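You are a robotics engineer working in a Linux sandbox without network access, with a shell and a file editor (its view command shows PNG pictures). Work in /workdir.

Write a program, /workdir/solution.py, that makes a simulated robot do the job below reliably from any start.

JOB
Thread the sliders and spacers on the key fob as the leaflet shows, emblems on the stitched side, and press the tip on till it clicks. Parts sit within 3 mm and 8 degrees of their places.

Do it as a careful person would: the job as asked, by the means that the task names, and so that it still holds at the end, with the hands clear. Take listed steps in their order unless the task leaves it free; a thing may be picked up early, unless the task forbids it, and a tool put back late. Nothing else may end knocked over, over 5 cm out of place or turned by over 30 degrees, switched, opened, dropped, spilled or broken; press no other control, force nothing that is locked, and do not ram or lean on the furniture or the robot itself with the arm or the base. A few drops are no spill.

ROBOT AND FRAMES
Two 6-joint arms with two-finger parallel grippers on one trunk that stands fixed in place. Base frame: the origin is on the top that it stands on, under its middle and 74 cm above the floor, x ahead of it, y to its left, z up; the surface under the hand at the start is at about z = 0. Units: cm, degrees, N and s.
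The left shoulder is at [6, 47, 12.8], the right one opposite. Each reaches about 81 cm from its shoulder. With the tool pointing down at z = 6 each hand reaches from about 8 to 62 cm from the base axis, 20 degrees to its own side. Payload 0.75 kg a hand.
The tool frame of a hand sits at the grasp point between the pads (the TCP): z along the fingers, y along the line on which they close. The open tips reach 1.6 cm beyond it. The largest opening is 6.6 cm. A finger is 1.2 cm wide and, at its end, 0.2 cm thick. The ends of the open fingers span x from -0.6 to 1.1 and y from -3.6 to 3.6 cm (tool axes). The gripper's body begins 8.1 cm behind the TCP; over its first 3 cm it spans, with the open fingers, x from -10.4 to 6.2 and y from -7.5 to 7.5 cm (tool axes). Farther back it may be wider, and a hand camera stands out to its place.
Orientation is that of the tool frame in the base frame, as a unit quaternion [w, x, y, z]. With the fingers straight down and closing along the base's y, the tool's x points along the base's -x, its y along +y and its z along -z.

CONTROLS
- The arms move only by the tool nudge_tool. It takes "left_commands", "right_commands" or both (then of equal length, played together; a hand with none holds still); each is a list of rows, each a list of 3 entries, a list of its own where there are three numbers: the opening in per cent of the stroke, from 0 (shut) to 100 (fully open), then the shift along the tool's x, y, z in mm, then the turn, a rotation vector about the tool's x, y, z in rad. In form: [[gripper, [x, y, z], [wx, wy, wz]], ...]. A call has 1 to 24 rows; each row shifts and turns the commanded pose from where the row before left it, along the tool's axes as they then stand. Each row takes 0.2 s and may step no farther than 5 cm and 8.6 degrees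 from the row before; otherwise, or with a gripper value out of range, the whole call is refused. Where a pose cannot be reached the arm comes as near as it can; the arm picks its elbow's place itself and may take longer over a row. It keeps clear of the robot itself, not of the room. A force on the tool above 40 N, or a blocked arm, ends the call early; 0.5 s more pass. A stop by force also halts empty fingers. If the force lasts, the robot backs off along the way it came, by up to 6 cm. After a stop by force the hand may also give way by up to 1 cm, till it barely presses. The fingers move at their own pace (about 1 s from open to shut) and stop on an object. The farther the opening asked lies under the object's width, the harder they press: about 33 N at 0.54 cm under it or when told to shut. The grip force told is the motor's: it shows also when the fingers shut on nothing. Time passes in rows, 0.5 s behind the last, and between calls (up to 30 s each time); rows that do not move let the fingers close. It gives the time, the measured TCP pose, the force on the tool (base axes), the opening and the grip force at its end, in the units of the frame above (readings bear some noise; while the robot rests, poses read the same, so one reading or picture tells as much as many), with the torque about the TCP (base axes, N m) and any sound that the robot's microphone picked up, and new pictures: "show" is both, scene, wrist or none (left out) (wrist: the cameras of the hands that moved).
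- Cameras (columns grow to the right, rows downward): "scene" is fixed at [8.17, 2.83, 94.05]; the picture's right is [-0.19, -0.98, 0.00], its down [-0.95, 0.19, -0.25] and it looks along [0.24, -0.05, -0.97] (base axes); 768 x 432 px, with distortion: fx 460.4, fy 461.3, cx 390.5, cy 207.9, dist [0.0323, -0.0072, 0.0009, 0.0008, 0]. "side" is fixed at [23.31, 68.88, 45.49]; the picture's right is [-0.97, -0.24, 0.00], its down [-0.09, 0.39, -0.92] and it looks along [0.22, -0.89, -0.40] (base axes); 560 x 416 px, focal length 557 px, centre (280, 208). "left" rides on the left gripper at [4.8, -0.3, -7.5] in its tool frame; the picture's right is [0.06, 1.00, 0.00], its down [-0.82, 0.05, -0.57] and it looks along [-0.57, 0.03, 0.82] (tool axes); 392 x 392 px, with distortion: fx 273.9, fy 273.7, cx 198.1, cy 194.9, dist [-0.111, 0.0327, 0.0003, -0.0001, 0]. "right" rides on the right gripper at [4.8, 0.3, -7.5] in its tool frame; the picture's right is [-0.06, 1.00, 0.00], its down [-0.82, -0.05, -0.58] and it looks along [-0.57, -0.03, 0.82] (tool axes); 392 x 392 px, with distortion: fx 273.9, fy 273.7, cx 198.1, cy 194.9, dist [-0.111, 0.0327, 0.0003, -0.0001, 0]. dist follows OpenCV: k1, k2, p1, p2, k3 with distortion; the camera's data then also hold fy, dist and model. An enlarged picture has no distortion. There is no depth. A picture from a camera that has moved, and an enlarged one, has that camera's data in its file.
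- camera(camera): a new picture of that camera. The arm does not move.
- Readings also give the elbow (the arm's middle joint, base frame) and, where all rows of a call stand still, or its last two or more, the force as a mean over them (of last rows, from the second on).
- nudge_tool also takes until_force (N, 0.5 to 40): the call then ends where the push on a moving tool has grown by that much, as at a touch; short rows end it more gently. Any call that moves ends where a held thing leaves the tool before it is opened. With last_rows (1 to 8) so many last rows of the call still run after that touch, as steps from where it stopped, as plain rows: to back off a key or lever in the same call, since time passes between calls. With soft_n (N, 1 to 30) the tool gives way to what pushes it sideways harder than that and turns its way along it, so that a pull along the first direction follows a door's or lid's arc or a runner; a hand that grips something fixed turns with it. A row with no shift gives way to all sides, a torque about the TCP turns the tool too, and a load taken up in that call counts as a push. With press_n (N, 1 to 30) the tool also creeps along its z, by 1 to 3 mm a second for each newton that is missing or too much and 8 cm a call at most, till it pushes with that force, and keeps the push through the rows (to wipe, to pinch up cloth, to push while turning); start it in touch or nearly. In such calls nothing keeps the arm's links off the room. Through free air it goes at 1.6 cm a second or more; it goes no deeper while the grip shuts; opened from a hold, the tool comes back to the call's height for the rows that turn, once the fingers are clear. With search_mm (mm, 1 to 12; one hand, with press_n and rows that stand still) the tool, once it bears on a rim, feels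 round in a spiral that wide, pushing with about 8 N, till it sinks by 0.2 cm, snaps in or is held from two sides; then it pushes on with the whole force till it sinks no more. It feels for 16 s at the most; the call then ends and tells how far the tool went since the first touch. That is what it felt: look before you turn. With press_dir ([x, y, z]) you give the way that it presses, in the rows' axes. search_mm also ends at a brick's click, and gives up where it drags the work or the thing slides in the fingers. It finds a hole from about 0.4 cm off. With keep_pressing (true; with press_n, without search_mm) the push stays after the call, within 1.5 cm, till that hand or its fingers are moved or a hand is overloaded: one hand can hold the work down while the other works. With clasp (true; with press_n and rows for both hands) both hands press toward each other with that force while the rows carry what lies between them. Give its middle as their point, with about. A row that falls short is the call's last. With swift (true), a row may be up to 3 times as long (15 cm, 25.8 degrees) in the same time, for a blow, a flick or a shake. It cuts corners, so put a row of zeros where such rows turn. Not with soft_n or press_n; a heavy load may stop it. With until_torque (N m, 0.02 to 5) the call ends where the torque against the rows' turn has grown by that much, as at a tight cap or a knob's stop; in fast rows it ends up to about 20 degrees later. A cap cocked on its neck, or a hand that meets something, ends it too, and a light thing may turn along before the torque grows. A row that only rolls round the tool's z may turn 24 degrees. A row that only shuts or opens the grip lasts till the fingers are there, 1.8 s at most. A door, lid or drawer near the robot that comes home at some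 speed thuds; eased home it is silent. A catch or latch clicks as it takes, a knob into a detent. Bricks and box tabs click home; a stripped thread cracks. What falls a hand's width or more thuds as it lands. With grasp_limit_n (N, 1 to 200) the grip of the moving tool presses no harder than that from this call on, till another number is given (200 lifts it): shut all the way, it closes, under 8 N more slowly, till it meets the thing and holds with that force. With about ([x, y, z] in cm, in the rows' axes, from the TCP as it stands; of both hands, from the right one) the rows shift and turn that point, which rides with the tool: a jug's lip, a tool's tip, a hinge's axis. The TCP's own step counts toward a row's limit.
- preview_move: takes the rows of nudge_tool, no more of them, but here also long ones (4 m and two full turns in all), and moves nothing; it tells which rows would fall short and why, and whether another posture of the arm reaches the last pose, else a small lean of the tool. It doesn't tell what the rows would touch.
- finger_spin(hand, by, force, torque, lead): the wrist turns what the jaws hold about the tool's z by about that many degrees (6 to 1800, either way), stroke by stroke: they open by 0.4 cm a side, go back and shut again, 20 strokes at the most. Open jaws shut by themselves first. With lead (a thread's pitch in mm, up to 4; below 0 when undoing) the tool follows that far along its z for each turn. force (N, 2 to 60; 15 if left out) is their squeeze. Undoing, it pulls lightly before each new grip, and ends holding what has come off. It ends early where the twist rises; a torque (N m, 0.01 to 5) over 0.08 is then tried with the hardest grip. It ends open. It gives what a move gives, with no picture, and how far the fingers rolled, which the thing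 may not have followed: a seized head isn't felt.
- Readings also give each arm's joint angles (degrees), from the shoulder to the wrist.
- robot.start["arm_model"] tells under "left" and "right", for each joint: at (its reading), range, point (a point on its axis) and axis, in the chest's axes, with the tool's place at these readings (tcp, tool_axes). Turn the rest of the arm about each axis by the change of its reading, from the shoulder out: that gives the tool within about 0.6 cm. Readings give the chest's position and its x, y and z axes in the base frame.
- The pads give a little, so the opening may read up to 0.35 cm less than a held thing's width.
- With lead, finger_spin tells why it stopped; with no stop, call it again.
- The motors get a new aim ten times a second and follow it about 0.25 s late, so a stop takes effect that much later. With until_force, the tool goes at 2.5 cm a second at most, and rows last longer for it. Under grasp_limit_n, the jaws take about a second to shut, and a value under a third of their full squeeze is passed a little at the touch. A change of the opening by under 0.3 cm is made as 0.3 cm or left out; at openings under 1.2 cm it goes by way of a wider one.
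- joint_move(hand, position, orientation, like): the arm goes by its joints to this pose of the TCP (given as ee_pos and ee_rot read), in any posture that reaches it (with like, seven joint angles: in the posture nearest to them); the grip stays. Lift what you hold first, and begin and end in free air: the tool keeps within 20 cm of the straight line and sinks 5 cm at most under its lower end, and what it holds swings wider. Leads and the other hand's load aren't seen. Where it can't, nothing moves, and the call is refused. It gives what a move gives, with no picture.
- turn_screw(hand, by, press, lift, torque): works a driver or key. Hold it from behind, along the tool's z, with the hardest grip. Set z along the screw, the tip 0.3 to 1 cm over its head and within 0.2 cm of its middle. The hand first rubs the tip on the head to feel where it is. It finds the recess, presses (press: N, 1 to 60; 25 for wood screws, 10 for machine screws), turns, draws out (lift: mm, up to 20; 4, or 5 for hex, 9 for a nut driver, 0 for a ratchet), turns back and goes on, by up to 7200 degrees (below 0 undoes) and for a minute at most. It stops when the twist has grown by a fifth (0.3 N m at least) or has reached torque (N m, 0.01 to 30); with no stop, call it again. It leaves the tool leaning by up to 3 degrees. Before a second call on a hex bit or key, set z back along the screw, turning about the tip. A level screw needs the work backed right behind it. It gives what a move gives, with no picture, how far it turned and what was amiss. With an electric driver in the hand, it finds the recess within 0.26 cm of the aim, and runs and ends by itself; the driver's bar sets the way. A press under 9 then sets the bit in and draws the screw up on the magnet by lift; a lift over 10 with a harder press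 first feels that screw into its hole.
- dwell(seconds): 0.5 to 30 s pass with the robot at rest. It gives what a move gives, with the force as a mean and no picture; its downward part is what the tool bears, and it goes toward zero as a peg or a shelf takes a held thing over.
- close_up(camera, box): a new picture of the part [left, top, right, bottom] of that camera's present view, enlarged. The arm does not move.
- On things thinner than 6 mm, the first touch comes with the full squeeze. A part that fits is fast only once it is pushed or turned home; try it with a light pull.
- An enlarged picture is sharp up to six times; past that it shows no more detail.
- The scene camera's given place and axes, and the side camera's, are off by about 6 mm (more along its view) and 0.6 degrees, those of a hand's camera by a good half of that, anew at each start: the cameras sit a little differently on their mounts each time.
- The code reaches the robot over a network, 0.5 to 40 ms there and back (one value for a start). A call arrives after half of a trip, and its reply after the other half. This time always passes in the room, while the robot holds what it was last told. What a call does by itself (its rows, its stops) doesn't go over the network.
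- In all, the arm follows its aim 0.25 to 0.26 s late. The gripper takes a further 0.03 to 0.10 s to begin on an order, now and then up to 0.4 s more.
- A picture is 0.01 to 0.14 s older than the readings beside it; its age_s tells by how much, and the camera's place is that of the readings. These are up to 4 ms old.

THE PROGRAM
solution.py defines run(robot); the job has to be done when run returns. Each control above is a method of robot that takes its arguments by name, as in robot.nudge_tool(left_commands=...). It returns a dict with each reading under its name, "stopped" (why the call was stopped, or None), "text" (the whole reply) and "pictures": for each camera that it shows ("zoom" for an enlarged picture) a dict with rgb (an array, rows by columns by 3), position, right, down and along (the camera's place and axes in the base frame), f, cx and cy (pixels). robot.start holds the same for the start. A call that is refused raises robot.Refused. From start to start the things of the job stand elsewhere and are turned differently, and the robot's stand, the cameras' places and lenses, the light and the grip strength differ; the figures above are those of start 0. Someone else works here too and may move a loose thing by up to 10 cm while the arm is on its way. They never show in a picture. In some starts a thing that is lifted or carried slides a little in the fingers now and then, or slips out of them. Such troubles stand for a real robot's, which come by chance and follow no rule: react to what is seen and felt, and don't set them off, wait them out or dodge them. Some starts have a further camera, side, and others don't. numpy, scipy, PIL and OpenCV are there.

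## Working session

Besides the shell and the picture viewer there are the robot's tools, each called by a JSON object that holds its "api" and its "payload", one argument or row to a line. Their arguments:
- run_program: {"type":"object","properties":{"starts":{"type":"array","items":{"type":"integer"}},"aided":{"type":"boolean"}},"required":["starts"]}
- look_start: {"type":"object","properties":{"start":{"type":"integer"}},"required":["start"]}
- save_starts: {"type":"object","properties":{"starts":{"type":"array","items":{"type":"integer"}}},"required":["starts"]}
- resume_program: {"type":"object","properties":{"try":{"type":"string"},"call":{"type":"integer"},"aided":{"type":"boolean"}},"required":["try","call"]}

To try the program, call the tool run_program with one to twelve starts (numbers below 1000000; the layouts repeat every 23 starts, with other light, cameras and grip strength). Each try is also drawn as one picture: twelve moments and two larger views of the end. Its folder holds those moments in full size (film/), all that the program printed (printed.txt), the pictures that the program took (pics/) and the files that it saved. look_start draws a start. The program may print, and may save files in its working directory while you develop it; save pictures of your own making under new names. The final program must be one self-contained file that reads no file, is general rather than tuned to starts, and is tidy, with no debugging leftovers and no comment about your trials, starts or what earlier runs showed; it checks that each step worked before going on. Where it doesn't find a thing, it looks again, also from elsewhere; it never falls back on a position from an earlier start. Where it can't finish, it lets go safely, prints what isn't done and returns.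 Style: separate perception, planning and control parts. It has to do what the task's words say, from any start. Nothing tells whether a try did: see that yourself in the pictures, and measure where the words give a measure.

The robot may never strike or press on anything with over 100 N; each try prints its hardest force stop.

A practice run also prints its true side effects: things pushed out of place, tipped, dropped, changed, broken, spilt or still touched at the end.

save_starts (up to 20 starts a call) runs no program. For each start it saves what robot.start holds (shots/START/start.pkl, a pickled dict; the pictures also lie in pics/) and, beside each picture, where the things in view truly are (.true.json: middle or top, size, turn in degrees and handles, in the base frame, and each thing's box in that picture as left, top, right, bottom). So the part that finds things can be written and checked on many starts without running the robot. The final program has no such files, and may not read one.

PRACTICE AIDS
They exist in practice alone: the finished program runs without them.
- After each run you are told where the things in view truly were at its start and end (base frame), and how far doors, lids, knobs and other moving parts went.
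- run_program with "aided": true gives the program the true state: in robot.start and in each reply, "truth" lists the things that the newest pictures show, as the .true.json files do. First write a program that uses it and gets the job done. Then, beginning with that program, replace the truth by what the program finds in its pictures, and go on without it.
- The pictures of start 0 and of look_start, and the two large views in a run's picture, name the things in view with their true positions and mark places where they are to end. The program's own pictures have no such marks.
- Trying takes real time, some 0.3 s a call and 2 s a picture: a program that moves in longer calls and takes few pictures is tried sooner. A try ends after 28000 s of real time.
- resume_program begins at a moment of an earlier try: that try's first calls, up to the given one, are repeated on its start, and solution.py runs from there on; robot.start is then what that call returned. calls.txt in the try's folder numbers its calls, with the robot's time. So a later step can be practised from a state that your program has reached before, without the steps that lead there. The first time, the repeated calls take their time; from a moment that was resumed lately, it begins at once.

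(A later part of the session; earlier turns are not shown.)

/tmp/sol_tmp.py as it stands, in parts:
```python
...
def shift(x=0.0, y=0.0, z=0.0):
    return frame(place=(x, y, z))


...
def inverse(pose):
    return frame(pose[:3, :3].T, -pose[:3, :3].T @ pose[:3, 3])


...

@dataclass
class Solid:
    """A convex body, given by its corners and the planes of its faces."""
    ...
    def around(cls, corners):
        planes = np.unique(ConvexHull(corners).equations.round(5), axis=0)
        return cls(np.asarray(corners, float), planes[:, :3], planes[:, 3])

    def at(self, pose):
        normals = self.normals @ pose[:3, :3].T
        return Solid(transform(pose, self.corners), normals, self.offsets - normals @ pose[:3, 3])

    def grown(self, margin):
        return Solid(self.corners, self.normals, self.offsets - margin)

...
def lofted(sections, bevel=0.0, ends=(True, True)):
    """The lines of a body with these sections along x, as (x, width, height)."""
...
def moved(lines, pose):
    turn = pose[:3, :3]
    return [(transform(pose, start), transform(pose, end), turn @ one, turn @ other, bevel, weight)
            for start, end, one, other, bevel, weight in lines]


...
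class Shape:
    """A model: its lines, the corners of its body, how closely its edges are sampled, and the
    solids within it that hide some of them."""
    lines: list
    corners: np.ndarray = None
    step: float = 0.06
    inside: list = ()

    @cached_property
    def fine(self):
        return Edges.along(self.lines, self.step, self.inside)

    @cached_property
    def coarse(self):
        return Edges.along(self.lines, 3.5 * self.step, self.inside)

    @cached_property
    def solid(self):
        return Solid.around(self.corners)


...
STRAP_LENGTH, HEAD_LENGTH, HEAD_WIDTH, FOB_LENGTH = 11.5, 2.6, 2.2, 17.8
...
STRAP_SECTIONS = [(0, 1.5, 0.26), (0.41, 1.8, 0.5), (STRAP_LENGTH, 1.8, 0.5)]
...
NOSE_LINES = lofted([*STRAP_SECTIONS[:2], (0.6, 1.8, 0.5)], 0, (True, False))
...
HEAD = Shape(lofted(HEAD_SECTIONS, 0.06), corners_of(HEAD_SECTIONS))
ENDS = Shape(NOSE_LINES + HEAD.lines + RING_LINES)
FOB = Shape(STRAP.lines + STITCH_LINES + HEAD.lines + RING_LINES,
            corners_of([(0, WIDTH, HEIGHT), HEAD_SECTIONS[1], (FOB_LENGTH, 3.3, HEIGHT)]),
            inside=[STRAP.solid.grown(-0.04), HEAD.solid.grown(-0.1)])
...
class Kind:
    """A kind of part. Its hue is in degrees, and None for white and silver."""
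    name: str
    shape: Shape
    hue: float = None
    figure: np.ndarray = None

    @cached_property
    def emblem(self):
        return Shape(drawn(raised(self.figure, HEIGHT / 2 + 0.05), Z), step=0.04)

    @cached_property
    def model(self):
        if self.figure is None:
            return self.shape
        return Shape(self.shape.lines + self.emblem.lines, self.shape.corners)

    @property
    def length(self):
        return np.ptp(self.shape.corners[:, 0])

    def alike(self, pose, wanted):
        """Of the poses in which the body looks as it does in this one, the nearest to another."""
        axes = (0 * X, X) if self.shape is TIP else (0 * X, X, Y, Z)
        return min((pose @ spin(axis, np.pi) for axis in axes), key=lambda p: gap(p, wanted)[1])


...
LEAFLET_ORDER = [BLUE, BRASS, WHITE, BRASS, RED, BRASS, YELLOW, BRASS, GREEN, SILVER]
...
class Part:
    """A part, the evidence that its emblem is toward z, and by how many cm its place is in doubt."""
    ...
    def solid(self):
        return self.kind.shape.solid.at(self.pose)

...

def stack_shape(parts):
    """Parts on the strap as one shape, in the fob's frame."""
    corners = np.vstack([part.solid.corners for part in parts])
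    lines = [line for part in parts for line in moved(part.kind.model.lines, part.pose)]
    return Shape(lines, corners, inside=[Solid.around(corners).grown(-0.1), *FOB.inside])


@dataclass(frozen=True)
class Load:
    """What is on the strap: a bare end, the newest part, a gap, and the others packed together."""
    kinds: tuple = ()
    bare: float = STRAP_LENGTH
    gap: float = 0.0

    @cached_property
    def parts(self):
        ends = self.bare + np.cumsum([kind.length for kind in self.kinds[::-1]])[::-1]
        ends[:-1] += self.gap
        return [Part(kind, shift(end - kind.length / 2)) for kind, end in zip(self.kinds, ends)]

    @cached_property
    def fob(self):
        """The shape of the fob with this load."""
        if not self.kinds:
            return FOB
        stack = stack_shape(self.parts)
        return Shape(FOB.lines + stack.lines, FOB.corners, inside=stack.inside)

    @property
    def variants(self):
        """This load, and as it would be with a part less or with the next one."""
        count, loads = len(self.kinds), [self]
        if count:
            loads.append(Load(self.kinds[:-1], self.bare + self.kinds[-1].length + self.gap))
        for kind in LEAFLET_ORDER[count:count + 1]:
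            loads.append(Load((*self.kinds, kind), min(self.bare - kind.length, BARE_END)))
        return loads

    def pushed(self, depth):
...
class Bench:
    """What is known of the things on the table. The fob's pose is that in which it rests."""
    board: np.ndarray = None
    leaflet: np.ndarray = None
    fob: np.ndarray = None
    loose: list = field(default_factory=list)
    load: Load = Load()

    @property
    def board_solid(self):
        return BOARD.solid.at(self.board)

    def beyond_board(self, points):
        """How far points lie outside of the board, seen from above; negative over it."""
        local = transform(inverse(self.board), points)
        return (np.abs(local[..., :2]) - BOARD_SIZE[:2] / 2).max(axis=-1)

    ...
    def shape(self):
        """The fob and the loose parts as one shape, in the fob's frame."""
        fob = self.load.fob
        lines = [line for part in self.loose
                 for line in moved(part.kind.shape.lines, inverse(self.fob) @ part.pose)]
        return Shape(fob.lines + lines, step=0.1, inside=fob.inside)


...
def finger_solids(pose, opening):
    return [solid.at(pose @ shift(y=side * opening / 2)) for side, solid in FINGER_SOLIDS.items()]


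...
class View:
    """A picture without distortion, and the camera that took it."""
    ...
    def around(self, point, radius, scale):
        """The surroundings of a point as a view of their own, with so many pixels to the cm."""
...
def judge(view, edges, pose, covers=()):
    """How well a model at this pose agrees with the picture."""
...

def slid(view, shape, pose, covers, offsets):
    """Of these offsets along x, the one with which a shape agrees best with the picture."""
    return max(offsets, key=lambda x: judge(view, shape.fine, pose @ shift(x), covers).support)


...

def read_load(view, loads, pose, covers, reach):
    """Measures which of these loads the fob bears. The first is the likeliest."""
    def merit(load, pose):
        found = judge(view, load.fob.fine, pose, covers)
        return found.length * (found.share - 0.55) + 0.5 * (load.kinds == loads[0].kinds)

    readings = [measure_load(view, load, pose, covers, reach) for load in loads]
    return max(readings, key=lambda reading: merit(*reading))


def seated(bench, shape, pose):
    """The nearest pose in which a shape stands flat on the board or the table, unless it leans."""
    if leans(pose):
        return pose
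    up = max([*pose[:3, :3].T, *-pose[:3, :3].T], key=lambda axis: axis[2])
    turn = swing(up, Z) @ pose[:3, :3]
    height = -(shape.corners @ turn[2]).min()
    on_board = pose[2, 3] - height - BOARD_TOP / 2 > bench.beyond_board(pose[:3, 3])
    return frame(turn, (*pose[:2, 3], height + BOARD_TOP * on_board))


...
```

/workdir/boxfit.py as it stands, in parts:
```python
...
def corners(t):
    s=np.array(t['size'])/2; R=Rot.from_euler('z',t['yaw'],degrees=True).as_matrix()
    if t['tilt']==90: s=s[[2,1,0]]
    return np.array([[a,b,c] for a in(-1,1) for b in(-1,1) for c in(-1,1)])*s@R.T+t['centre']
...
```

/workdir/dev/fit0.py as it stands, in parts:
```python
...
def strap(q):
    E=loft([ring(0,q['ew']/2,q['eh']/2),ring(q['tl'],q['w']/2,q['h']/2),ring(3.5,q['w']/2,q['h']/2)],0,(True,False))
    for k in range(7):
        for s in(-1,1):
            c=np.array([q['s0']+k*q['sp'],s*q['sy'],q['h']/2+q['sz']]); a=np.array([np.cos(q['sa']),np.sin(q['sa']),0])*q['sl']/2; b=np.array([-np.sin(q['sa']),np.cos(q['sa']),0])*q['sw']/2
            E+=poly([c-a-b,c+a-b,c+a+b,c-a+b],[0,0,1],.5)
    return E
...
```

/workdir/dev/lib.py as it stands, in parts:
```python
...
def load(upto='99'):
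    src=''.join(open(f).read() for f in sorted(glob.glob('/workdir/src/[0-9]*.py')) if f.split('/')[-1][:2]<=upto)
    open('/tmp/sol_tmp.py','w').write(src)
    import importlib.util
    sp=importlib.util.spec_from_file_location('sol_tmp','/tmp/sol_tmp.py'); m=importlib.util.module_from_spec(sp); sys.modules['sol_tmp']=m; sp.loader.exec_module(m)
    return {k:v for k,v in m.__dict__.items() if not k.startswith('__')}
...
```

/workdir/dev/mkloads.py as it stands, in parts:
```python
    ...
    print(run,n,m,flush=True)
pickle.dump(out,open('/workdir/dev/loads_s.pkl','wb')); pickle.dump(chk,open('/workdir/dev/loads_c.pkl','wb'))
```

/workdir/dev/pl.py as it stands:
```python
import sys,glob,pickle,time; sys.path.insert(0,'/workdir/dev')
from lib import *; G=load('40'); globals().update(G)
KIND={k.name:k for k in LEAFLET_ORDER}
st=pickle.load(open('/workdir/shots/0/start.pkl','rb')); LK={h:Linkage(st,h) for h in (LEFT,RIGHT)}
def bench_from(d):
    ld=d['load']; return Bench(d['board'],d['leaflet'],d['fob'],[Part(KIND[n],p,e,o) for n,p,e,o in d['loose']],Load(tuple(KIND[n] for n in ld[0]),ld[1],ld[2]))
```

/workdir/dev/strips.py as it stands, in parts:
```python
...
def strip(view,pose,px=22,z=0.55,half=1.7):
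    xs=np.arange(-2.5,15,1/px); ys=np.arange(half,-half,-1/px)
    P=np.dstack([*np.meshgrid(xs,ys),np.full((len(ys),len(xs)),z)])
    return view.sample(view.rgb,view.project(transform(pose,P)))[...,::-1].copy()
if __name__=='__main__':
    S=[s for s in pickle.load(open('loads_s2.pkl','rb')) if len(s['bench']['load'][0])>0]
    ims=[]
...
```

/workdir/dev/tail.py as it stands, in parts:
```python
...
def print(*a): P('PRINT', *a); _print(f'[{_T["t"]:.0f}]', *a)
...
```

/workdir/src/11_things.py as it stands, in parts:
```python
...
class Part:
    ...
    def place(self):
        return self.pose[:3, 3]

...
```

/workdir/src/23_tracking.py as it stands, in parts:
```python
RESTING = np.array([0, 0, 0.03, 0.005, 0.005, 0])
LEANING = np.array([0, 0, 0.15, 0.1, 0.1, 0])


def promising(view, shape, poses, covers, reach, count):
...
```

View /workdir/v/a.png

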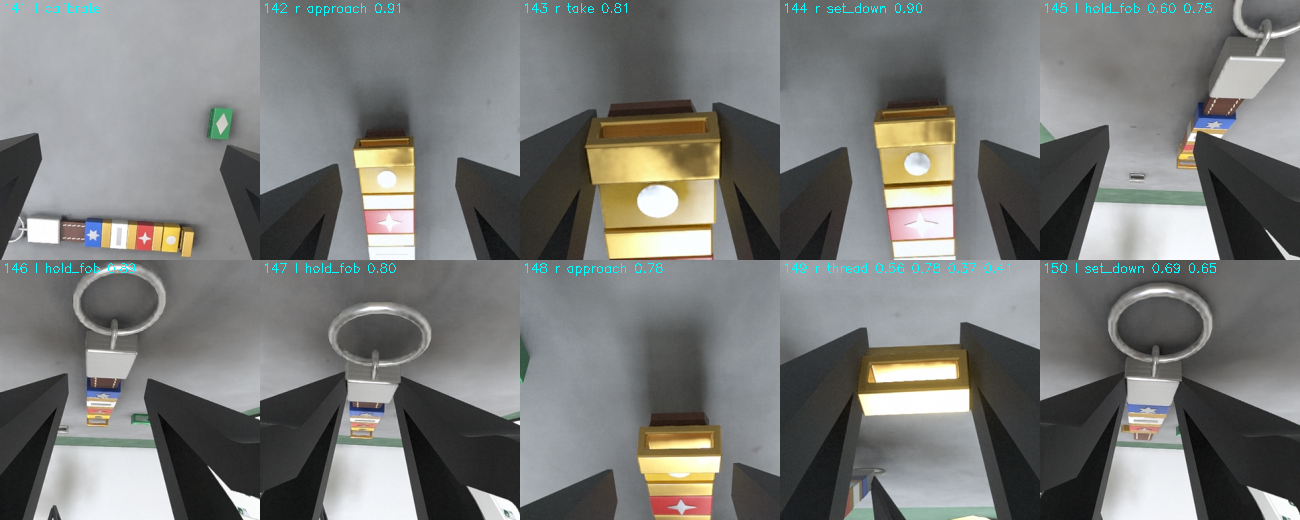

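```bash
cd /workdir; cp -r src dev/src_022; python3 - <<'EOF'
import re
p='src/11_things.py'; s=open(p).read()
old=s[s.index('def stack_shape(parts):'):s.index('@dataclass\nclass Bench:')]
new='''@dataclass(frozen=True)
class Load:
    """The parts on the strap in their order, and how far from its end each of them begins."""
    kinds: tuple = ()
    starts: tuple = ()

    @cached_property
    def fob(self):
        """The shape of the fob with this load."""
        parts = [Part(kind, shift(start + kind.length / 2))
                 for kind, start in zip(self.kinds, self.starts)]
        if not parts:
            return FOB
        lines = [line for part in parts for line in moved(part.kind.model.lines, part.pose)]
        stack = Solid.around(np.vstack([part.solid.corners for part in parts]))
        return Shape(FOB.lines + lines, FOB.corners, inside=[stack.grown(-0.1), *FOB.inside])

    def pushed(self, depth):
        """The load once something has come this far onto the strap."""
        starts = ()
        for kind, start in zip(self.kinds[::-1], self.starts[::-1]):
            starts = (max(start, depth), *starts)
            depth = starts[0] + kind.length
        return self if starts == self.starts else Load(self.kinds, starts)

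    def added(self, kind, depth):
        """The load with one more part, whose mouth is this far onto the strap."""
        return Load((*self.kinds, kind), (*self.pushed(depth).starts, depth - kind.length))


'''
s=s.replace(old,new)
s=s.replace('''    @property
    def length(self):
        return np.ptp(self.shape.corners[:, 0])
''','''    @cached_property
    def threaded(self):
        """The lines that neither the strap nor a neighbour on it hides from above."""
        return Shape([(start, end, *rest) for start, end, *rest in self.model.lines
                      if start[0] != end[0] or min(start[2], end[2]) > 0.35], step=0.1)

    @property
    def length(self):
        return np.ptp(self.shape.corners[:, 0])
''')
s=s.replace('''ENDS = Shape(NOSE_LINES''','''STRETCH = Shape(lofted([(x, *STRAP_SECTIONS[1][1:]) for x in (-0.25, 0.25)], 0, (False, False)))
ENDS = Shape(NOSE_LINES''')
s=s.replace('''    """What is known of the things on the table. The fob's pose is that in which it rests."""
''','''    """What is known of the things on the table. The fob's pose is that in which it rests, and
    no parts can be on it but the so many that have been put on."""
''').replace('''    load: Load = Load()
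''','''    load: Load = Load()
    put_on: int = 0
''')
open(p,'w').write(s)

p='src/23_tracking.py'; s=open(p).read()
old=s[s.index('def slid(view'):s.index('def seated(')]
new='''def supports(view, shape, pose, covers, offsets):
    """How well a shape agrees with the picture at each of these offsets along x."""
    return np.array([judge(view, shape.fine, pose @ shift(x), covers).support for x in offsets])


def read_load(view, kinds, pose, covers, reach):
    """Reads how many of these parts the fob bears and where, and amends its pose, which may be
    off along the strap by the reach.

    For each place on the strap, the best chain of parts beyond it is kept and grown by one.
    """
    step = 0.05
    offsets = np.arange(-reach, reach, step)
    pose = pose @ shift(offsets[supports(view, ENDS, pose, covers, offsets).argmax()])
    places = np.arange(-1.3, STRAP_LENGTH + 0.35, step)
    bare = np.cumsum(supports(view, STRETCH, pose, covers, places) * (places > 0.6)) * step / 0.5
    gains = {kind: supports(view, kind.threaded, pose, covers, places + kind.length / 2)
             for kind in set(kinds)}
    chains = [(0.0, ())] * len(places)
    best = chains[0]
    for kind in kinds:
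        span = round(kind.length / step)
        chains = [(total + gains[kind][i] - bare[i + span] + bare[i], (*starts, places[i]))
                  for i, (total, starts) in enumerate(chains[span:])]
        chains = list(itertools.accumulate(chains[::-1], max))[::-1]
        best = max(best, chains[0])
    return Load(tuple(kinds[:len(best[1])]), best[1]), pose


'''
s=s.replace(old,new); open(p,'w').write(s)
p='dev/pl.py'; s=open(p).read()
s=s[:s.index('def bench_from')]+'''def load_from(ld):
    kinds=tuple(KIND[n] for n in ld[0])
    if len(ld)==2: return Load(kinds,tuple(ld[1]))
    ends=ld[1]+np.cumsum([k.length for k in kinds[::-1]])[::-1]; ends[:-1]+=ld[2]
    return Load(kinds,tuple(e-k.length for e,k in zip(ends,kinds)))
def bench_from(d):
    return Bench(d['board'],d['leaflet'],d['fob'],[Part(KIND[n],p,e,o) for n,p,e,o in d['loose']],load_from(d['load']))
'''
open(p,'w').write(s)
EOF
cat > dev/rl.py <<'EOF'
from pl import *
src=open('/tmp/sol_tmp.py').read()
f=src[src.index('def read_load'):src.index('def seated')].replace("best = max(best, chains[0])","best = max(best, chains[0]); TOT.append(chains[0][0])")
TOT=[]; exec(f)
def one(view,pose,covers,reach,n):
    TOT.clear(); t=time.time(); ld,p=read_load(view,LEAFLET_ORDER[:n],pose,covers,reach)
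    return ld,(inverse(pose)@p)[0,3],np.diff([0]+TOT),time.time()-t
if __name__=='__main__':
  if sys.argv[1]=='s':
    for s in pickle.load(open('loads_s2.pkl','rb'))[int(sys.argv[2])::2]:
        n=len(s['bench']['load'][0]); v=s['view']
        if n==0 and s['run'].endswith('248'): continue
        ld,dx,g,t=one(View(cv2.imdecode(v[0],1),*v[1:]),s['fob'],(),1.6,min(n+2,10))
        print(s['run'],round(s['t']),'had',n,'read',len(ld.kinds),'*' if n!=len(ld.kinds) else ' ','dx %.2f'%dx,'first',np.round(ld.starts[-1:],2),'gains',g.round(1),flush=True)
  else:
    for s in pickle.load(open('loads_c.pkl','rb'))[int(sys.argv[2])::int(sys.argv[3])]:
        n=len(s['bench']['load'][0]); v=s['view']; view=View(cv2.imdecode(v[0],1),*v[1:])
        covers=finger_solids(view.pose@inverse(s['mount']),s['op'])+finger_solids(*s['other'])
        ld,dx,g,t=one(view,s['fits'][-1][0],covers,1.0,min(n+1,10))
        print(s['run'],s['i']+1,'had',n,'read',len(ld.kinds),'*' if n!=len(ld.kinds) else ' ','dx %.2f'%dx,'first',np.round(ld.starts[-1:],2),round(s['bench']['load'][1],2),'gains',g.round(1),'%.1f'%t,flush=True)
EOF
cd dev; export OMP_NUM_THREADS=1; (python3 rl.py s 0 > /tmp/a0 2>&1 & sleep 2; python3 rl.py s 1 > /tmp/a1 2>&1; wait); sort -k1,1 -k2,2n /tmp/a0 /tmp/a1 | sed 's/_start/_/' | cut -c1-130
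```

```text
018_1 539 had 10 read 10   dx 0.00 first [-1.1] gains [5.6 2.4 3.3 2.4 3.3 2.4 5.7 2.1 4.6 4.9]
018_10 538 had 10 read 10   dx -0.15 first [-1.05] gains [4.9 2.2 4.8 2.2 4.8 2.2 4.3 2.2 4.4 4.9]
018_12 549 had 10 read 10   dx 0.10 first [-1.05] gains [6.4 3.9 4.1 3.9 4.6 3.9 5.7 2.6 5.8 5.2]
018_7 552 had 10 read 10   dx 0.10 first [-1.1] gains [7.6 3.1 5.1 3.  5.4 3.  5.  3.  5.7 5.5]
019_230 699 had 10 read 10   dx 0.00 first [-1.1] gains [7.3 2.7 5.9 2.6 4.7 2.6 4.7 2.6 5.9 5.2]
019_232 40 had 0 read 0   dx 0.00 first [] gains [-0.8 -0.4]
019_232 668 had 10 read 10   dx 0.10 first [-1.1] gains [5.6 2.4 5.2 2.4 5.  2.4 4.9 2.2 5.5 4.6]
019_233 448 had 2 read 3 * dx 0.00 first [-0.5] gains [ 5.5  2.1  0.8 -1.2]
019_233 493 had 2 read 3 * dx 0.05 first [-0.5] gains [ 5.4  2.2  0.3 -1.3]
019_233 807 had 10 read 10   dx 0.10 first [-1.1] gains [4.5 2.4 6.1 2.3 4.7 2.3 5.  2.1 4.8 4.7]
019_234 573 had 8 read 8   dx 0.00 first [1.25] gains [  5.3   2.4   2.8   2.2   4.1   2.2   4.3   2.2  -0.3 -15.5]
019_234 703 had 10 read 10   dx -0.05 first [-1.1] gains [5.4 2.4 3.  2.3 3.5 2.4 4.5 2.2 4.5 4.6]
019_235 219 had 0 read 0   dx 0.00 first [] gains [-0.3 -0.4]
019_235 242 had 0 read 0   dx 0.00 first [] gains [-0.4  0.1]
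019_235 697 had 10 read 10   dx 0.15 first [-1.1] gains [5.6 2.5 2.9 2.3 3.6 2.4 4.5 2.2 4.4 5.2]
019_236 221 had 0 read 0   dx 0.00 first [] gains [-0.9 -0.2]
019_236 627 had 10 read 10   dx -0.20 first [-0.95] gains [5.6 2.4 5.  2.4 4.7 2.4 5.1 2.1 4.8 4.7]
020_238 699 had 10 read 10   dx -0.15 first [-1.1] gains [5.5 2.4 2.8 2.4 3.5 2.4 4.5 2.4 4.7 5.2]
020_239 678 had 10 read 10   dx -0.15 first [-0.9] gains [5.6 2.5 3.  2.4 4.  2.5 4.7 2.3 5.4 5.5]
020_241 782 had 10 read 10   dx 0.00 first [-1.] gains [6.6 2.7 6.1 2.6 6.  2.6 5.7 2.4 5.6 5. ]
020_243 702 had 10 read 10   dx -0.10 first [-1.] gains [5.4 2.4 2.9 2.3 4.2 2.3 4.6 2.3 5.  4.7]
020_244 703 had 10 read 10   dx 0.10 first [-1.1] gains [5.7 2.4 5.5 2.4 5.1 2.4 4.8 2.1 5.3 4.7]
020_245 580 had 10 read 10   dx 0.05 first [-1.] gains [5.7 3.2 5.  2.6 5.1 2.6 5.5 2.6 5.9 5. ]
020_246 620 had 10 read 10   dx 0.00 first [-1.1] gains [4.6 2.5 5.6 2.4 4.4 2.4 4.4 1.9 4.9 5.1]
020_247 596 had 6 read 6   dx -0.20 first [1.35] gains [ 5.5  2.5  5.7  2.5  6.2  2.1 -0.2 -1. ]
020_247 821 had 10 read 10   dx 0.10 first [-1.05] gains [5.7 2.4 5.3 2.4 4.1 2.4 6.  2.3 5.4 4.5]
020_249 700 had 10 read 10   dx 0.05 first [-1.1] gains [5.1 2.7 5.4 2.7 5.4 2.7 5.  2.6 5.3 5.8]
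020_250 190 had 0 read 0   dx 0.00 first [] gains [-0.3 -0. ]
020_250 762 had 10 read 10   dx 0.15 first [-1.1] gains [4.9 3.  3.7 2.7 4.3 3.  3.4 3.  2.7 3.1]
020_251 623 had 10 read 10   dx -0.05 first [-1.1] gains [5.5 3.4 3.7 3.4 3.1 3.4 4.9 2.6 4.5 4.9]
021_248 730 had 10 read 10   dx -0.05 first [-0.9] gains [6.9 3.1 6.3 2.8 6.4 2.6 4.9 2.6 6.2 5.1]
021_252 97 had 0 read 0   dx 0.00 first [] gains [-0.2 -0.7]
021_252 762 had 10 read 10   dx 0.00 first [-1.1] gains [5.6 2.7 3.8 2.5 5.  2.5 4.3 2.5 5.3 4.6]
021_254 685 had 10 read 10   dx 0.00 first [-1.05] gains [4.8 2.2 2.6 2.  4.1 2.1 4.4 1.9 3.6 4.8]
021_260 618 had 10 read 10   dx 0.10 first [-1.05] gains [5.2 2.2 4.2 2.2 5.  2.2 4.4 2.  4.9 6.9]
021_263 41 had 0 read 0   dx 0.00 first [] gains [-0.9 -0.7]
021_263 206 had 0 read 0   dx 0.00 first [] gains [-1.  -0.5]
021_263 721 had 10 read 10   dx -0.10 first [-1.] gains [6.  2.6 3.1 2.1 4.7 2.5 5.  2.4 5.1 3.3]
021_265 678 had 10 read 10   dx 0.00 first [-1.15] gains [4.5 3.7 4.6 3.7 4.8 3.7 5.4 2.7 5.4 4.4]
021_270 164 had 0 read 2 * dx 0.00 first [-0.45] gains [0.8 0.6]
021_270 792 had 10 read 10   dx 0.15 first [-1.1] gains [5.2 2.6 3.  2.1 3.7 2.4 4.6 2.3 5.1 3.8]
021_271 247 had 0 read 0   dx 0.00 first [] gains [-0.5 -0.5]
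021_271 773 had 10 read 10   dx 0.15 first [-1.1] gains [5.2 2.5 2.8 2.5 4.2 2.5 4.1 2.4 4.1 2.8]
022_300 207 had 0 read 0   dx 0.00 first [] gains [-0.8 -0.9]
022_300 336 had 1 read 2 * dx 0.00 first [0.4] gains [ 6.4  0.6 -1.1]
022_300 491 had 3 read 4 * dx -0.05 first [0.45] gains [ 6.3  2.9  6.2  0.6 -0.8]
022_300 644 had 5 read 6 * dx -0.15 first [0.4] gains [ 6.6  2.9  6.   2.9  6.5  0.7 -1.5]
022_300 802 had 7 read 9 * dx 0.00 first [-1.25] gains [6.3 2.9 5.7 2.8 6.3 2.8 5.6 1.4 0. ]
022_300 858 had 7 read 9 * dx 0.00 first [-1.25] gains [6.3 2.9 5.7 2.8 6.4 2.8 5.5 1.3 0.3]
022_300 942 had 7 read 9 * dx -0.05 first [-1.3] gains [5.4 2.4 5.  2.4 4.9 2.2 4.5 1.6 0.4]
022_300 1089 had 7 read 8 * dx 0.00 first [0.05] gains [ 5.3  2.7  5.7  2.7  5.   2.2  5.2  1.2 -1.1]
022_300 1280 had 7 read 8 * dx -1.60 first [-0.75] gains [ 6.   1.4  3.   2.5  3.1  1.3 -0.   0.7 -0.7]
022_300 1304 had 7 read 6 * dx -0.60 first [4.75] gains [ 5.9  3.   3.3  2.5  5.4  2.8 -0.3 -0.2 -1.6]
022_300 1370 had 6 read 6   dx 0.05 first [4.8] gains [ 5.9  3.   3.5  2.4  5.2  3.  -0.1 -0.6]
022_300 1446 had 6 read 6   dx 0.05 first [4.8] gains [ 5.9  3.   3.7  2.1  5.5  2.9 -0.1 -0.6]
022_300 1537 had 6 read 6   dx 0.10 first [4.75] gains [ 5.9  3.   3.6  2.4  5.3  3.  -0.3 -0.7]
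022_300 1701 had 6 read 6   dx 0.00 first [4.85] gains [ 5.9  3.   3.8  2.2  5.3  3.  -0.3 -0.2]
022_302 270 had 0 read 0   dx 0.00 first [] gains [-0.  -0.1]
022_302 522 had 1 read 2 * dx -0.05 first [-0.15] gains [ 5.3  0.4 -2.5]
022_302 708 had 3 read 4 * dx 0.00 first [0.4] gains [ 5.9  2.6  2.5  0.8 -1.7]
022_302 772 had 2 read 4 * dx 0.00 first [0.4] gains [6.  2.6 2.7 0.8]
022_302 968 had 5 read 6 * dx 0.00 first [0.4] gains [ 5.9  2.6  3.   1.9  5.2  0.3 -1.4]
022_302 1004 had 5 read 6 * dx 0.05 first [0.4] gains [ 6.   2.6  2.8  1.9  5.   0.7 -1.3]
022_302 1171 had 7 read 8 * dx -0.05 first [0.2] gains [ 7.1  2.8  3.5  2.5  5.2  2.5  5.5  1.9 -0.9]
022_302 1302 had 10 read 10   dx 0.15 first [-1.1] gains [6.1 2.8 3.8 2.8 5.9 2.5 5.4 2.3 3.7 5.3]
022_304 106 had 0 read 0   dx 0.05 first [] gains [-0.  -0.7]
022_304 384 had 1 read 2 * dx 0.05 first [0.15] gains [ 5.9  0.6 -2.3]
022_304 466 had 1 read 2 * dx -0.05 first [0.2] gains [ 6.4  0.5 -2.3]
022_304 575 had 1 read 2 * dx 0.05 first [0.1] gains [ 6.3  0.5 -2.4]
022_304 724 had 1 read 2 * dx 0.00 first [0.1] gains [ 5.3  0.6 -2.3]
022_304 986 had 3 read 4 * dx 0.00 first [0.45] gains [ 5.5  2.6  2.3  0.7 -1.8]
022_304 1033 had 2 read 4 * dx 0.00 first [0.45] gains [5.5 2.6 2.1 0.5]
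022_304 1086 had 2 read 4 * dx 0.00 first [0.45] gains [5.5 2.6 2.  0.5]
022_304 1227 had 2 read 4 * dx 0.00 first [0.15] gains [5.1 2.2 2.1 0.3]
022_304 1367 had 2 read 4 * dx 0.05 first [0.5] gains [5.2 2.5 2.4 0.8]
022_304 1456 had 2 read 4 * dx 0.00 first [0.5] gains [5.3 2.5 2.3 0.8]
022_304 1508 had 2 read 4 * dx 0.00 first [0.5] gains [5.3 2.5 2.3 0.7]
022_304 1560 had 2 read 4 * dx 0.00 first [0.5] gains [5.3 2.5 2.3 0.7]
022_304 1611 had 2 read 4 * dx 0.00 first [0.5] gains [5.3 2.5 2.3 0.7]
022_306 287 had 1 read 2 * dx 0.00 first [0.05] gains [ 4.8  0.2 -0.5]
022_306 395 had 1 read 2 * dx 0.00 first [-0.15] gains [ 4.9  0.2 -0.9]
022_306 580 had 3 read 4 * dx 0.00 first [0.45] gains [ 5.1  2.2  2.1  0.4 -1.4]
022_306 620 had 2 read 4 * dx 0.00 first [0.45] gains [5.2 2.2 2.1 0.4]
022_306 662 had 2 read 4 * dx 0.00 first [0.45] gains [5.2 2.2 2.1 0.4]
022_306 703 had 2 read 4 * dx 0.00 first [0.45] gains [5.1 2.2 2.1 0.5]
022_306 744 had 2 read 4 * dx 0.00 first [0.05] gains [5.1 2.2 2.  0.4]
022_306 790 had 2 read 4 * dx 0.00 first [0.45] gains [4.8 2.2 2.1 0.4]
022_306 833 had 2 read 4 * dx 0.00 first [0.45] gains [5.  2.2 2.1 0.4]
022_306 872 had 2 read 4 * dx 0.00 first [0.45] gains [5.  2.2 2.1 0.4]
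022_306 914 had 2 read 4 * dx 0.00 first [0.45] gains [4.9 2.2 2.1 0.5]
022_308 449 had 1 read 2 * dx 0.00 first [0.] gains [ 4.6  0.4 -1.1]
022_308 620 had 3 read 4 * dx 0.00 first [0.] gains [ 6.   2.3  2.1  0.1 -2.2]
022_308 655 had 2 read 4 * dx 0.00 first [0.] gains [6.2 2.3 2.1 0.3]
022_308 694 had 2 read 4 * dx 0.00 first [0.] gains [6.1 2.3 2.  0.1]
022_308 736 had 2 read 4 * dx 0.00 first [0.] gains [6.2 2.3 2.  0.3]
022_308 774 had 2 read 4 * dx 0.00 first [0.] gains [6.2 2.2 2.1 0.3]
022_308 815 had 2 read 4 * dx 0.00 first [0.] gains [6.2 2.3 2.  0.1]
022_308 854 had 2 read 4 * dx 0.00 first [0.] gains [6.1 2.3 2.1 0.2]
022_308 892 had 2 read 4 * dx 0.00 first [0.] gains [6.2 2.2 2.1 0.4]
022_308 930 had 2 read 4 * dx 0.00 first [0.] gains [6.2 2.3 2.1 0.3]
022_310 110 had 0 read 0   dx 0.00 first [] gains [-1.   0.2]
022_310 180 had 0 read 0   dx 0.00 first [] gains [-1.2  0.2]
022_310 444 had 1 read 2 * dx 0.00 first [-0.3] gains [ 6.2  0.8 -1.5]
022_310 594 had 3 read 4 * dx 0.00 first [0.4] gains [ 7.4  2.6  3.9  0.5 -1.7]
022_310 780 had 5 read 6 * dx 0.00 first [-0.05] gains [ 6.4  3.   3.7  2.8  5.9  0.4 -2.1]
022_310 945 had 7 read 8 * dx -0.10 first [0.15] gains [ 6.5  3.   4.1  2.8  5.5  2.8  4.3  2.1 -0.2]
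022_310 1082 had 10 read 10   dx 0.00 first [-1.1] gains [5.8 3.8 3.  3.7 4.  3.8 4.4 2.4 4.8 5.5]
022_312 171 had 0 read 0   dx 0.00 first [] gains [-0.9 -0.6]
022_312 644 had 1 read 2 * dx 0.00 first [-0.25] gains [ 6.1  0.4 -1.3]
022_312 842 had 3 read 4 * dx 0.00 first [-0.25] gains [ 5.4  2.4  5.3  0.4 -1.3]
022_312 1004 had 5 read 6 * dx -0.35 first [-0.25] gains [ 6.1  2.5  5.4  2.4  5.9  0.4 -1.6]
022_312 1172 had 7 read 8 * dx -0.15 first [0.] gains [ 5.5  2.5  4.7  2.5  5.   2.4  5.   0.8 -2.6]
022_312 1395 had 10 read 10   dx -0.20 first [-1.1] gains [5.9 2.5 4.5 2.5 5.1 2.5 5.  2.2 5.3 4.9]
022_314 146 had 0 read 2 * dx 0.00 first [-0.35] gains [-0.2  0.4]
022_314 207 had 0 read 0   dx 0.00 first [] gains [-0.5  0.4]
022_314 387 had 1 read 2 * dx 0.00 first [0.05] gains [ 5.5  0.6 -1.3]
022_314 563 had 3 read 4 * dx 0.00 first [0.4] gains [ 5.4  2.2  5.2  0.8 -1.1]
022_314 727 had 5 read 6 * dx -0.10 first [0.4] gains [ 5.4  2.2  4.5  2.2  5.2  0.6 -1.2]
022_314 937 had 7 read 8 * dx 0.00 first [0.4] gains [ 5.3  2.4  2.7  2.2  4.1  2.2  4.5  1.1 -0.3]
022_314 1122 had 10 read 10   dx -0.10 first [-1.1] gains [5.5 2.2 2.5 2.1 4.1 2.1 4.6 2.1 5.  6.2]
```

```bash
cd /workdir/dev; export OMP_NUM_THREADS=1; (python3 rl.py c 0 2 > /tmp/a0 2>&1 & sleep 2; python3 rl.py c 1 2 > /tmp/a1 2>&1; wait); cat /tmp/a0 /tmp/a1 > /tmp/a; python3 - <<'EOF'
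import re,numpy as np
real={};ghost={};off=[]
rows=[]
for l in open('/tmp/a'):
    m=re.match(r'(\S+) (\d+) had (\d+) read (\d+) . dx (\S+) first \[(.*?)\] (\S+) gains \[(.*)\] (\S+)',l)
    if not m: print(l[:200]); continue
    n=int(m[3]); g=np.array(m[8].split(),float)
    rows.append((g[:n].min(),g[n] if len(g)>n else -9,l.strip()))
    real.setdefault(n,[]).append(g[n-1]); 
    if len(g)>n: ghost.setdefault(n,[]).append(g[n])
for n in sorted(real): print(n,len(real[n]),'real',np.percentile(real[n],[0,10,50]).round(1),'ghost',np.percentile(ghost.get(n,[0]),[50,90,100]).round(1))
for r in sorted(rows)[:14]: print(r[2][:170])
print()
for r in sorted(rows,key=lambda r:-r[1])[:8]: print(r[2][:170])
EOF
```

```text
Traceback (most recent call last):
  File "<stdin>", line 8, in <module>
ValueError: zero-size array to reduction operation minimum which has no identity
```

```bash
cd /workdir/dev; cat > rlstat.py <<'EOF'
import re,numpy as np
real={};ghost={};off=[]
rows=[]
for l in open('/tmp/a'):
    m=re.match(r'(\S+) (\d+) had (\d+) read (\d+) . dx (\S+) first \[(.*?)\] (\S+) gains \[(.*)\] (\S+)',l)
    if not m: print(l[:200]); continue
    n=int(m[3]); g=np.array(m[8].split(),float)
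    if n==0: continue
    rows.append((g[:n].min(),g[n] if len(g)>n else -9,l.strip()))
    real.setdefault(n,[]).append(g[n-1]); 
    if len(g)>n: ghost.setdefault(n,[]).append(g[n])
for n in sorted(real): print(n,len(real[n]),'real',np.percentile(real[n],[0,10,50]).round(1),'ghost',np.percentile(ghost.get(n,[0]),[50,90,100]).round(1))
for r in sorted(rows)[:14]: print(r[2][:170])
print()
for r in sorted(rows,key=lambda r:-r[1])[:8]: print(r[2][:170])
EOF
python3 rlstat.py; head -12 /tmp/a
```

```text
1 38 real [4.4 5.1 5.4] ghost [0.6 0.9 2.2]
2 38 real [1.9 2.2 2.4] ghost [0.5 0.8 1.3]
3 37 real [2.1 3.3 4.3] ghost [0.6 0.9 1.3]
4 34 real [1.8 2.2 2.4] ghost [0.3 0.6 0.7]
5 34 real [4.  4.6 5. ] ghost [0.6 0.8 1.1]
6 34 real [1.9 2.1 2.4] ghost [0.3 0.7 0.8]
7 34 real [4.2 4.4 4.7] ghost [0.6 0.9 0.9]
8 31 real [1.9 2.2 2.5] ghost [0.3 0.7 0.9]
9 33 real [2.6 4.4 5. ] ghost [0.2 1.  1.3]
10 33 real [-8.6 -7.9 -5.4] ghost [0. 0. 0.]
021_start248 93 had 10 read 9 * dx -0.65 first [-0.45] -0.94 gains [ 3.9  2.5  3.1  2.4  3.2  2.4  3.9  1.9  0.6 -8.6] 1.0
020_start247 100 had 10 read 9 * dx -0.70 first [-0.5] -0.96 gains [ 4.1  2.6  3.2  2.6  2.7  2.2  3.3  1.8  0.4 -8.2] 1.0
018_start10 87 had 10 read 8 * dx -0.95 first [1.1] -0.73 gains [ 4.   2.6  3.   2.6  2.8  2.6  3.7  1.9 -0.4 -8. ] 1.1
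019_start232 95 had 10 read 9 * dx -0.70 first [-0.45] -1.03 gains [ 3.8  2.7  3.   2.6  3.   2.4  3.5  1.8  0.7 -7.9] 1.1
019_start234 102 had 10 read 9 * dx -0.90 first [-0.45] -0.99 gains [ 3.8  2.6  2.9  2.5  2.8  2.5  3.   1.8  0.4 -7.9] 1.0
021_start260 82 had 10 read 8 * dx -0.65 first [1.05] -1.04 gains [ 3.9  2.7  3.2  2.7  2.5  2.6  3.7  1.9 -0.9 -7.8] 1.0
021_start263 93 had 10 read 9 * dx -0.90 first [-0.4] -0.93 gains [ 3.9  2.7  2.7  2.7  2.7  2.7  3.3  2.   0.  -7.7] 1.0
018_start7 85 had 10 read 9 * dx -0.75 first [-0.45] -0.89 gains [ 3.9  2.6  3.   2.6  3.   2.3  3.7  1.9  0.6 -7.5] 1.1
020_start245 79 had 10 read 9 * dx -0.65 first [-0.4] -1.01 gains [ 4.   2.7  3.1  2.6  2.8  2.4  3.3  1.8  0.3 -7.4] 1.0
022_start314 129 had 10 read 8 * dx -0.85 first [1.05] -1.04 gains [ 3.6  2.6  3.1  2.3  2.8  2.2  3.1  1.7 -0.2 -7. ] 1.0
020_start243 94 had 10 read 9 * dx -0.85 first [-0.5] -0.81 gains [ 3.6  2.6  2.9  2.5  2.9  2.1  2.9  1.8  0.1 -6.9] 1.0
018_start1 90 had 10 read 8 * dx -0.80 first [1.1] -0.97 gains [ 3.8  2.6  3.3  2.5  3.   2.3  3.4  1.7 -0.1 -6.8] 1.1
020_start239 91 had 10 read 9 * dx -0.80 first [-0.55] -0.98 gains [ 3.9  2.5  3.2  2.5  3.1  2.5  3.4  1.8  0.3 -6.4] 1.0
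020_start246 85 had 10 read 9 * dx -0.80 first [-0.45] -1.03 gains [ 3.7  2.7  3.   2.5  3.   2.   3.2  1.8  0.4 -6.2] 1.0

016_start1 19 had 1 read 2 * dx 0.00 first [1.1] 1.31 gains [5.5 2.2] 0.4
016_start1 28 had 2 read 3 * dx 0.00 first [0.45] 1.09 gains [5.5 2.6 1.3] 0.5
020_start243 41 had 3 read 4 * dx 0.00 first [0.25] 1.23 gains [4.7 2.5 4.4 1.3] 0.5
021_start271 89 had 9 read 10 * dx 0.00 first [-0.85] 1.24 gains [4.1 2.8 4.3 2.8 4.6 2.8 4.4 2.5 5.  1.3] 1.0
021_start271 62 had 5 read 6 * dx 0.00 first [0.15] 1.17 gains [5.3 2.7 3.7 2.3 4.8 1.1] 0.6
020_start249 40 had 2 read 3 * dx 0.00 first [-1.2] 1.31 gains [5.3 2.5 1. ] 0.5
019_start230 40 had 1 read 2 * dx 0.00 first [-0.2] 1.15 gains [4.9 1. ] 0.4
019_start233 96 had 3 read 4 * dx 0.00 first [0.2] 1.38 gains [5.5 2.6 3.5 1. ] 0.5
016_start1 13 had 0 read 1 * dx 0.00 first [1.3] 11.5 gains [5.7] 0.3
016_start1 28 had 2 read 3 * dx 0.00 first [0.45] 1.09 gains [5.5 2.6 1.3] 0.5
017_start1 13 had 0 read 1 * dx 0.00 first [1.15] 11.5 gains [5.7] 0.3
018_start1 34 had 2 read 3 * dx 0.00 first [-0.8] 1.11 gains [5.5 2.5 0.7] 0.5
018_start1 50 had 4 read 5 * dx 0.00 first [-0.5] 1.13 gains [4.9 2.6 4.9 2.4 0.7] 0.7
018_start1 66 had 6 read 7 * dx 0.00 first [-0.3] 1.1 gains [5.2 2.5 5.  2.4 5.  2.3 0.3] 0.8
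018_start1 78 had 8 read 8   dx 0.00 first [1.2] 1.19 gains [ 4.7  2.7  4.5  2.7  5.   2.5  4.6  2.4 -0.4] 0.9
018_start1 90 had 10 read 8 * dx -0.80 first [1.1] -0.97 gains [ 3.8  2.6  3.3  2.5  3.   2.3  3.4  1.7 -0.1 -6.8] 1.1
018_start10 35 had 2 read 3 * dx 0.00 first [-0.8] 1.15 gains [5.2 2.5 0.2] 0.5
018_start10 47 had 4 read 5 * dx 0.00 first [-0.5] 1.05 gains [5.3 2.5 2.9 2.4 0.5] 0.7
018_start10 59 had 6 read 7 * dx 0.00 first [-0.3] 1.09 gains [5.2 2.6 3.4 2.4 5.4 2.4 0.8] 0.8
018_start10 71 had 8 read 9 * dx 0.00 first [-0.25] 1.18 gains [4.9 2.7 4.8 2.7 4.8 2.7 4.  2.7 0.3] 0.9
```

```bash
cd /workdir; python3 - <<'EOF'
p='src/23_tracking.py'; s=open(p).read()
old=s[s.index('def read_load('):s.index('def seated(')]
new='''def read_parts(view, kinds, pose, covers, reach):
    """Reads how many of these parts are on the strap, and where.

    For each place, the best chain of parts beyond it is kept and grown by the next part. A part
    gains by its own edges, and loses by those of the bare strap in its place.
    """
    places = np.arange(-1.3 - reach, STRAP_LENGTH + 0.3 + reach, GRID)
    bare = np.cumsum(supports(view, STRETCH, pose, covers, places) * (places > 0.6)) * GRID / 0.5
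    gains = {kind: supports(view, kind.threaded, pose, covers, places + kind.length / 2) - 1.0
             for kind in set(kinds)}
    chains = [(0.0, ())] * len(places)
    best = chains[0]
    for kind in kinds:
        span = round(kind.length / GRID)
        chains = [(total + gains[kind][i] + bare[i] - bare[i + span], (*starts, places[i]))
                  for i, (total, starts) in enumerate(chains[span:])]
        chains = list(itertools.accumulate(chains[::-1], max))[::-1]
        best = max(best, chains[0])
    return Load(tuple(kinds[:len(best[1])]), best[1])


def read_load(view, kinds, pose, covers, reach):
    """Reads the fob's load, and amends its pose, which may be off along the strap by the reach."""
    load = read_parts(view, kinds, pose, covers, reach)
    covers = [*covers, *(part.solid.at(pose) for part in load.parts)]
    offsets = np.arange(-reach, reach, GRID)
    offset = offsets[supports(view, ENDS, pose, covers, offsets).argmax()]
    return Load(load.kinds, tuple(start - offset for start in load.starts)), pose @ shift(offset)


'''
s=s.replace(old,new).replace('''LEANING = np.array([0, 0, 0.15, 0.1, 0.1, 0])
''','''LEANING = np.array([0, 0, 0.15, 0.1, 0.1, 0])
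GRID = 0.05
'''); open(p,'w').write(s)
p='src/11_things.py'; s=open(p).read()
old=s[s.index('''    @cached_property
    def fob(self):'''):s.index('    def pushed(')]
new='''    @property
    def parts(self):
        return [Part(kind, shift(start + kind.length / 2))
                for kind, start in zip(self.kinds, self.starts)]

    @cached_property
    def fob(self):
        """The shape of the fob with this load."""
        if not self.kinds:
            return FOB
        lines = [line for part in self.parts for line in moved(part.kind.model.lines, part.pose)]
        stack = Solid.around(np.vstack([part.solid.corners for part in self.parts]))
        return Shape(FOB.lines + lines, FOB.corners, inside=[stack.grown(-0.1), *FOB.inside])

'''
s=s.replace(old,new); open(p,'w').write(s)
p='dev/rl.py'; s=open(p).read()
s=s.replace("src.index('def read_load')","src.index('def read_parts')").replace("np.diff([0]+TOT)","np.diff([0]+TOT)+1"); open(p,'w').write(s)
EOF
cd dev; export OMP_NUM_THREADS=1; (python3 rl.py c 0 2 > /tmp/a0 2>&1 & sleep 2; python3 rl.py c 1 2 > /tmp/a1 2>&1; wait); cat /tmp/a0 /tmp/a1 > /tmp/a; python3 rlstat.py; grep "had 10" /tmp/a | cut -c1-70 | head -40
```

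```text
1 38 real [4.4 5.1 5.4] ghost [0.6 0.9 2.2]
2 38 real [1.9 2.2 2.4] ghost [0.5 0.9 1.3]
3 37 real [2.1 3.3 4.3] ghost [0.6 0.9 1.3]
4 34 real [1.8 2.2 2.4] ghost [0.3 0.6 0.7]
5 34 real [4.  4.6 5. ] ghost [0.6 0.9 1.1]
6 34 real [1.9 2.1 2.4] ghost [0.4 0.7 0.9]
7 34 real [4.2 4.4 4.7] ghost [0.6 0.9 1. ]
8 31 real [1.9 2.2 2.5] ghost [0.3 0.7 0.9]
9 33 real [2.6 4.4 5. ] ghost [0.4 1.  1.3]
10 33 real [3.6 4.2 4.9] ghost [0. 0. 0.]
022_start302 157 had 10 read 10   dx 0.05 first [-0.95] -1.05 gains [4.4 2.6 4.7 2.6 5.  2.5 3.9 1.8 0.6 5.3] 1.2
022_start302 151 had 9 read 9   dx 0.00 first [1.15] 1.16 gains [ 4.3  2.7  4.7  2.7  5.1  2.4  3.7  0.6  2.6 -0.3] 1.2
022_start310 114 had 9 read 9   dx 0.00 first [1.2] 1.24 gains [ 4.5  2.6  4.5  2.6  5.   2.6  3.8  0.7  3.9 -0.1] 1.2
022_start310 120 had 10 read 10   dx 0.05 first [-1.1] -1.0 gains [3.7 2.4 4.5 2.4 4.6 2.3 3.5 1.2 2.1 3.6] 1.2
022_start312 109 had 4 read 4   dx 0.00 first [1.15] 1.19 gains [ 5.   2.4  2.3  1.8 -0.2] 0.7
018_start12 61 had 6 read 6   dx 0.00 first [1.15] 1.29 gains [ 5.2  2.5  5.   2.3  4.7  1.9 -0.1] 0.9
019_start230 98 had 8 read 8   dx 0.00 first [1.2] 1.19 gains [ 3.7  2.5  4.1  2.5  4.7  2.1  4.1  1.9 -0.1] 1.0
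022_start312 92 had 2 read 2   dx 0.00 first [1.1] 1.24 gains [5.3 1.9 0.2] 0.6
020_start244 79 had 8 read 8   dx 0.00 first [1.2] 1.18 gains [4.1 2.6 5.1 2.4 4.7 2.3 4.1 2.  0.4] 1.0
020_start249 58 had 5 read 5   dx 0.00 first [1.25] 1.23 gains [5.2 2.6 5.1 2.  4.7 0.5] 0.7
021_start254 64 had 6 read 6   dx 0.00 first [1.2] 1.23 gains [5.  2.5 5.  2.1 4.5 2.  0.5] 0.9
022_start312 115 had 5 read 5   dx 0.00 first [1.25] 1.19 gains [5.  2.4 3.  2.  4.5 0.7] 0.7
020_start244 91 had 10 read 10   dx 0.20 first [-1.1] -0.99 gains [4.1 2.7 4.5 2.7 4.8 2.5 4.  2.1 4.7 5. ] 1.2
021_start252 91 had 9 read 9   dx 0.00 first [1.2] 1.16 gains [3.6 2.3 3.1 2.4 4.4 2.3 4.3 2.1 4.5 0.4] 1.2

016_start1 19 had 1 read 2 * dx 0.00 first [1.1] 1.31 gains [5.5 2.2] 0.4
016_start1 28 had 2 read 3 * dx 0.00 first [0.45] 1.09 gains [5.5 2.6 1.3] 0.6
020_start243 41 had 3 read 4 * dx 0.00 first [0.25] 1.23 gains [4.7 2.5 4.4 1.3] 0.6
021_start271 89 had 9 read 10 * dx 0.15 first [-1.] 1.24 gains [4.1 2.8 4.3 2.8 4.6 2.8 4.4 2.5 5.  1.3] 1.2
019_start235 98 had 9 read 10 * dx -0.05 first [-0.85] 1.15 gains [5.  2.8 5.  2.8 4.9 2.8 4.4 2.8 4.7 1.1] 1.2
021_start271 62 had 5 read 6 * dx 0.00 first [0.15] 1.17 gains [5.3 2.7 3.7 2.3 4.8 1.1] 0.7
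020_start249 40 had 2 read 3 * dx -0.05 first [-1.15] 1.31 gains [5.3 2.5 1. ] 0.6
019_start230 40 had 1 read 1   dx 0.00 first [0.6] 1.15 gains [4.9 1. ] 0.4
018_start1 90 had 10 read 10   dx 0.05 first [-1.05] -0.97 gains [4.2 
018_start10 87 had 10 read 10   dx 0.05 first [-1.25] -0.73 gains [4.1
018_start12 85 had 10 read 10   dx 0.00 first [-0.9] -0.98 gains [4.4 
018_start7 85 had 10 read 10   dx 0.05 first [-1.05] -0.89 gains [3.9 
019_start230 110 had 10 read 10   dx 0.00 first [-1.] -0.99 gains [3.8
019_start232 95 had 10 read 10   dx 0.00 first [-0.95] -1.03 gains [4.
019_start233 141 had 10 read 10   dx 0.00 first [-0.9] -1.02 gains [4.
019_start234 102 had 10 read 10   dx 0.00 first [-1.15] -0.99 gains [3
019_start235 104 had 10 read 10   dx 0.05 first [-0.95] -1.0 gains [4.
019_start236 97 had 10 read 10   dx 0.15 first [-1.2] -0.96 gains [3.9
020_start238 89 had 10 read 10   dx 0.05 first [-1.2] -0.85 gains [3.9
020_start239 91 had 10 read 10   dx 0.05 first [-1.1] -0.98 gains [4.1
020_start241 98 had 10 read 10   dx 0.05 first [-0.95] -0.95 gains [3.
020_start243 94 had 10 read 10   dx -0.05 first [-1.05] -0.81 gains [4
020_start244 91 had 10 read 10   dx 0.20 first [-1.1] -0.99 gains [4.1
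020_start245 79 had 10 read 10   dx 0.00 first [-0.85] -1.01 gains [4.
020_start246 85 had 10 read 10   dx 0.05 first [-1.1] -1.03 gains [4.2
020_start247 100 had 10 read 10   dx 0.05 first [-0.95] -0.96 gains [4
020_start249 92 had 10 read 10   dx 0.00 first [-0.9] -0.87 gains [4.4
020_start250 98 had 10 read 10   dx 0.05 first [-1.] -0.98 gains [4.1 
020_start251 82 had 10 read 10   dx 0.05 first [-1.15] -0.92 gains [3.
021_start248 93 had 10 read 10   dx 0.00 first [-0.9] -0.94 gains [4.3
021_start252 97 had 10 read 10   dx 0.05 first [-1.1] -1.0 gains [3.6 
021_start254 92 had 10 read 10   dx 0.05 first [-1.05] -0.96 gains [4.
021_start260 82 had 10 read 10   dx 0.05 first [-0.95] -1.04 gains [3.
021_start263 93 had 10 read 10   dx 0.00 first [-1.1] -0.93 gains [4. 
021_start265 93 had 10 read 10   dx 0.05 first [-1.05] -0.9 gains [4. 
021_start270 101 had 10 read 10   dx 0.00 first [-0.9] -0.95 gains [4.
021_start271 99 had 10 read 10   dx -0.05 first [-0.85] -0.87 gains [4
022_start302 157 had 10 read 10   dx 0.05 first [-0.95] -1.05 gains [4
022_start310 120 had 10 read 10   dx 0.05 first [-1.1] -1.0 gains [3.7
022_start312 165 had 10 read 10   dx 0.05 first [-1.25] -1.01 gains [4
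022_start314 129 had 10 read 10   dx -0.20 first [-0.9] -1.04 gains [4
```

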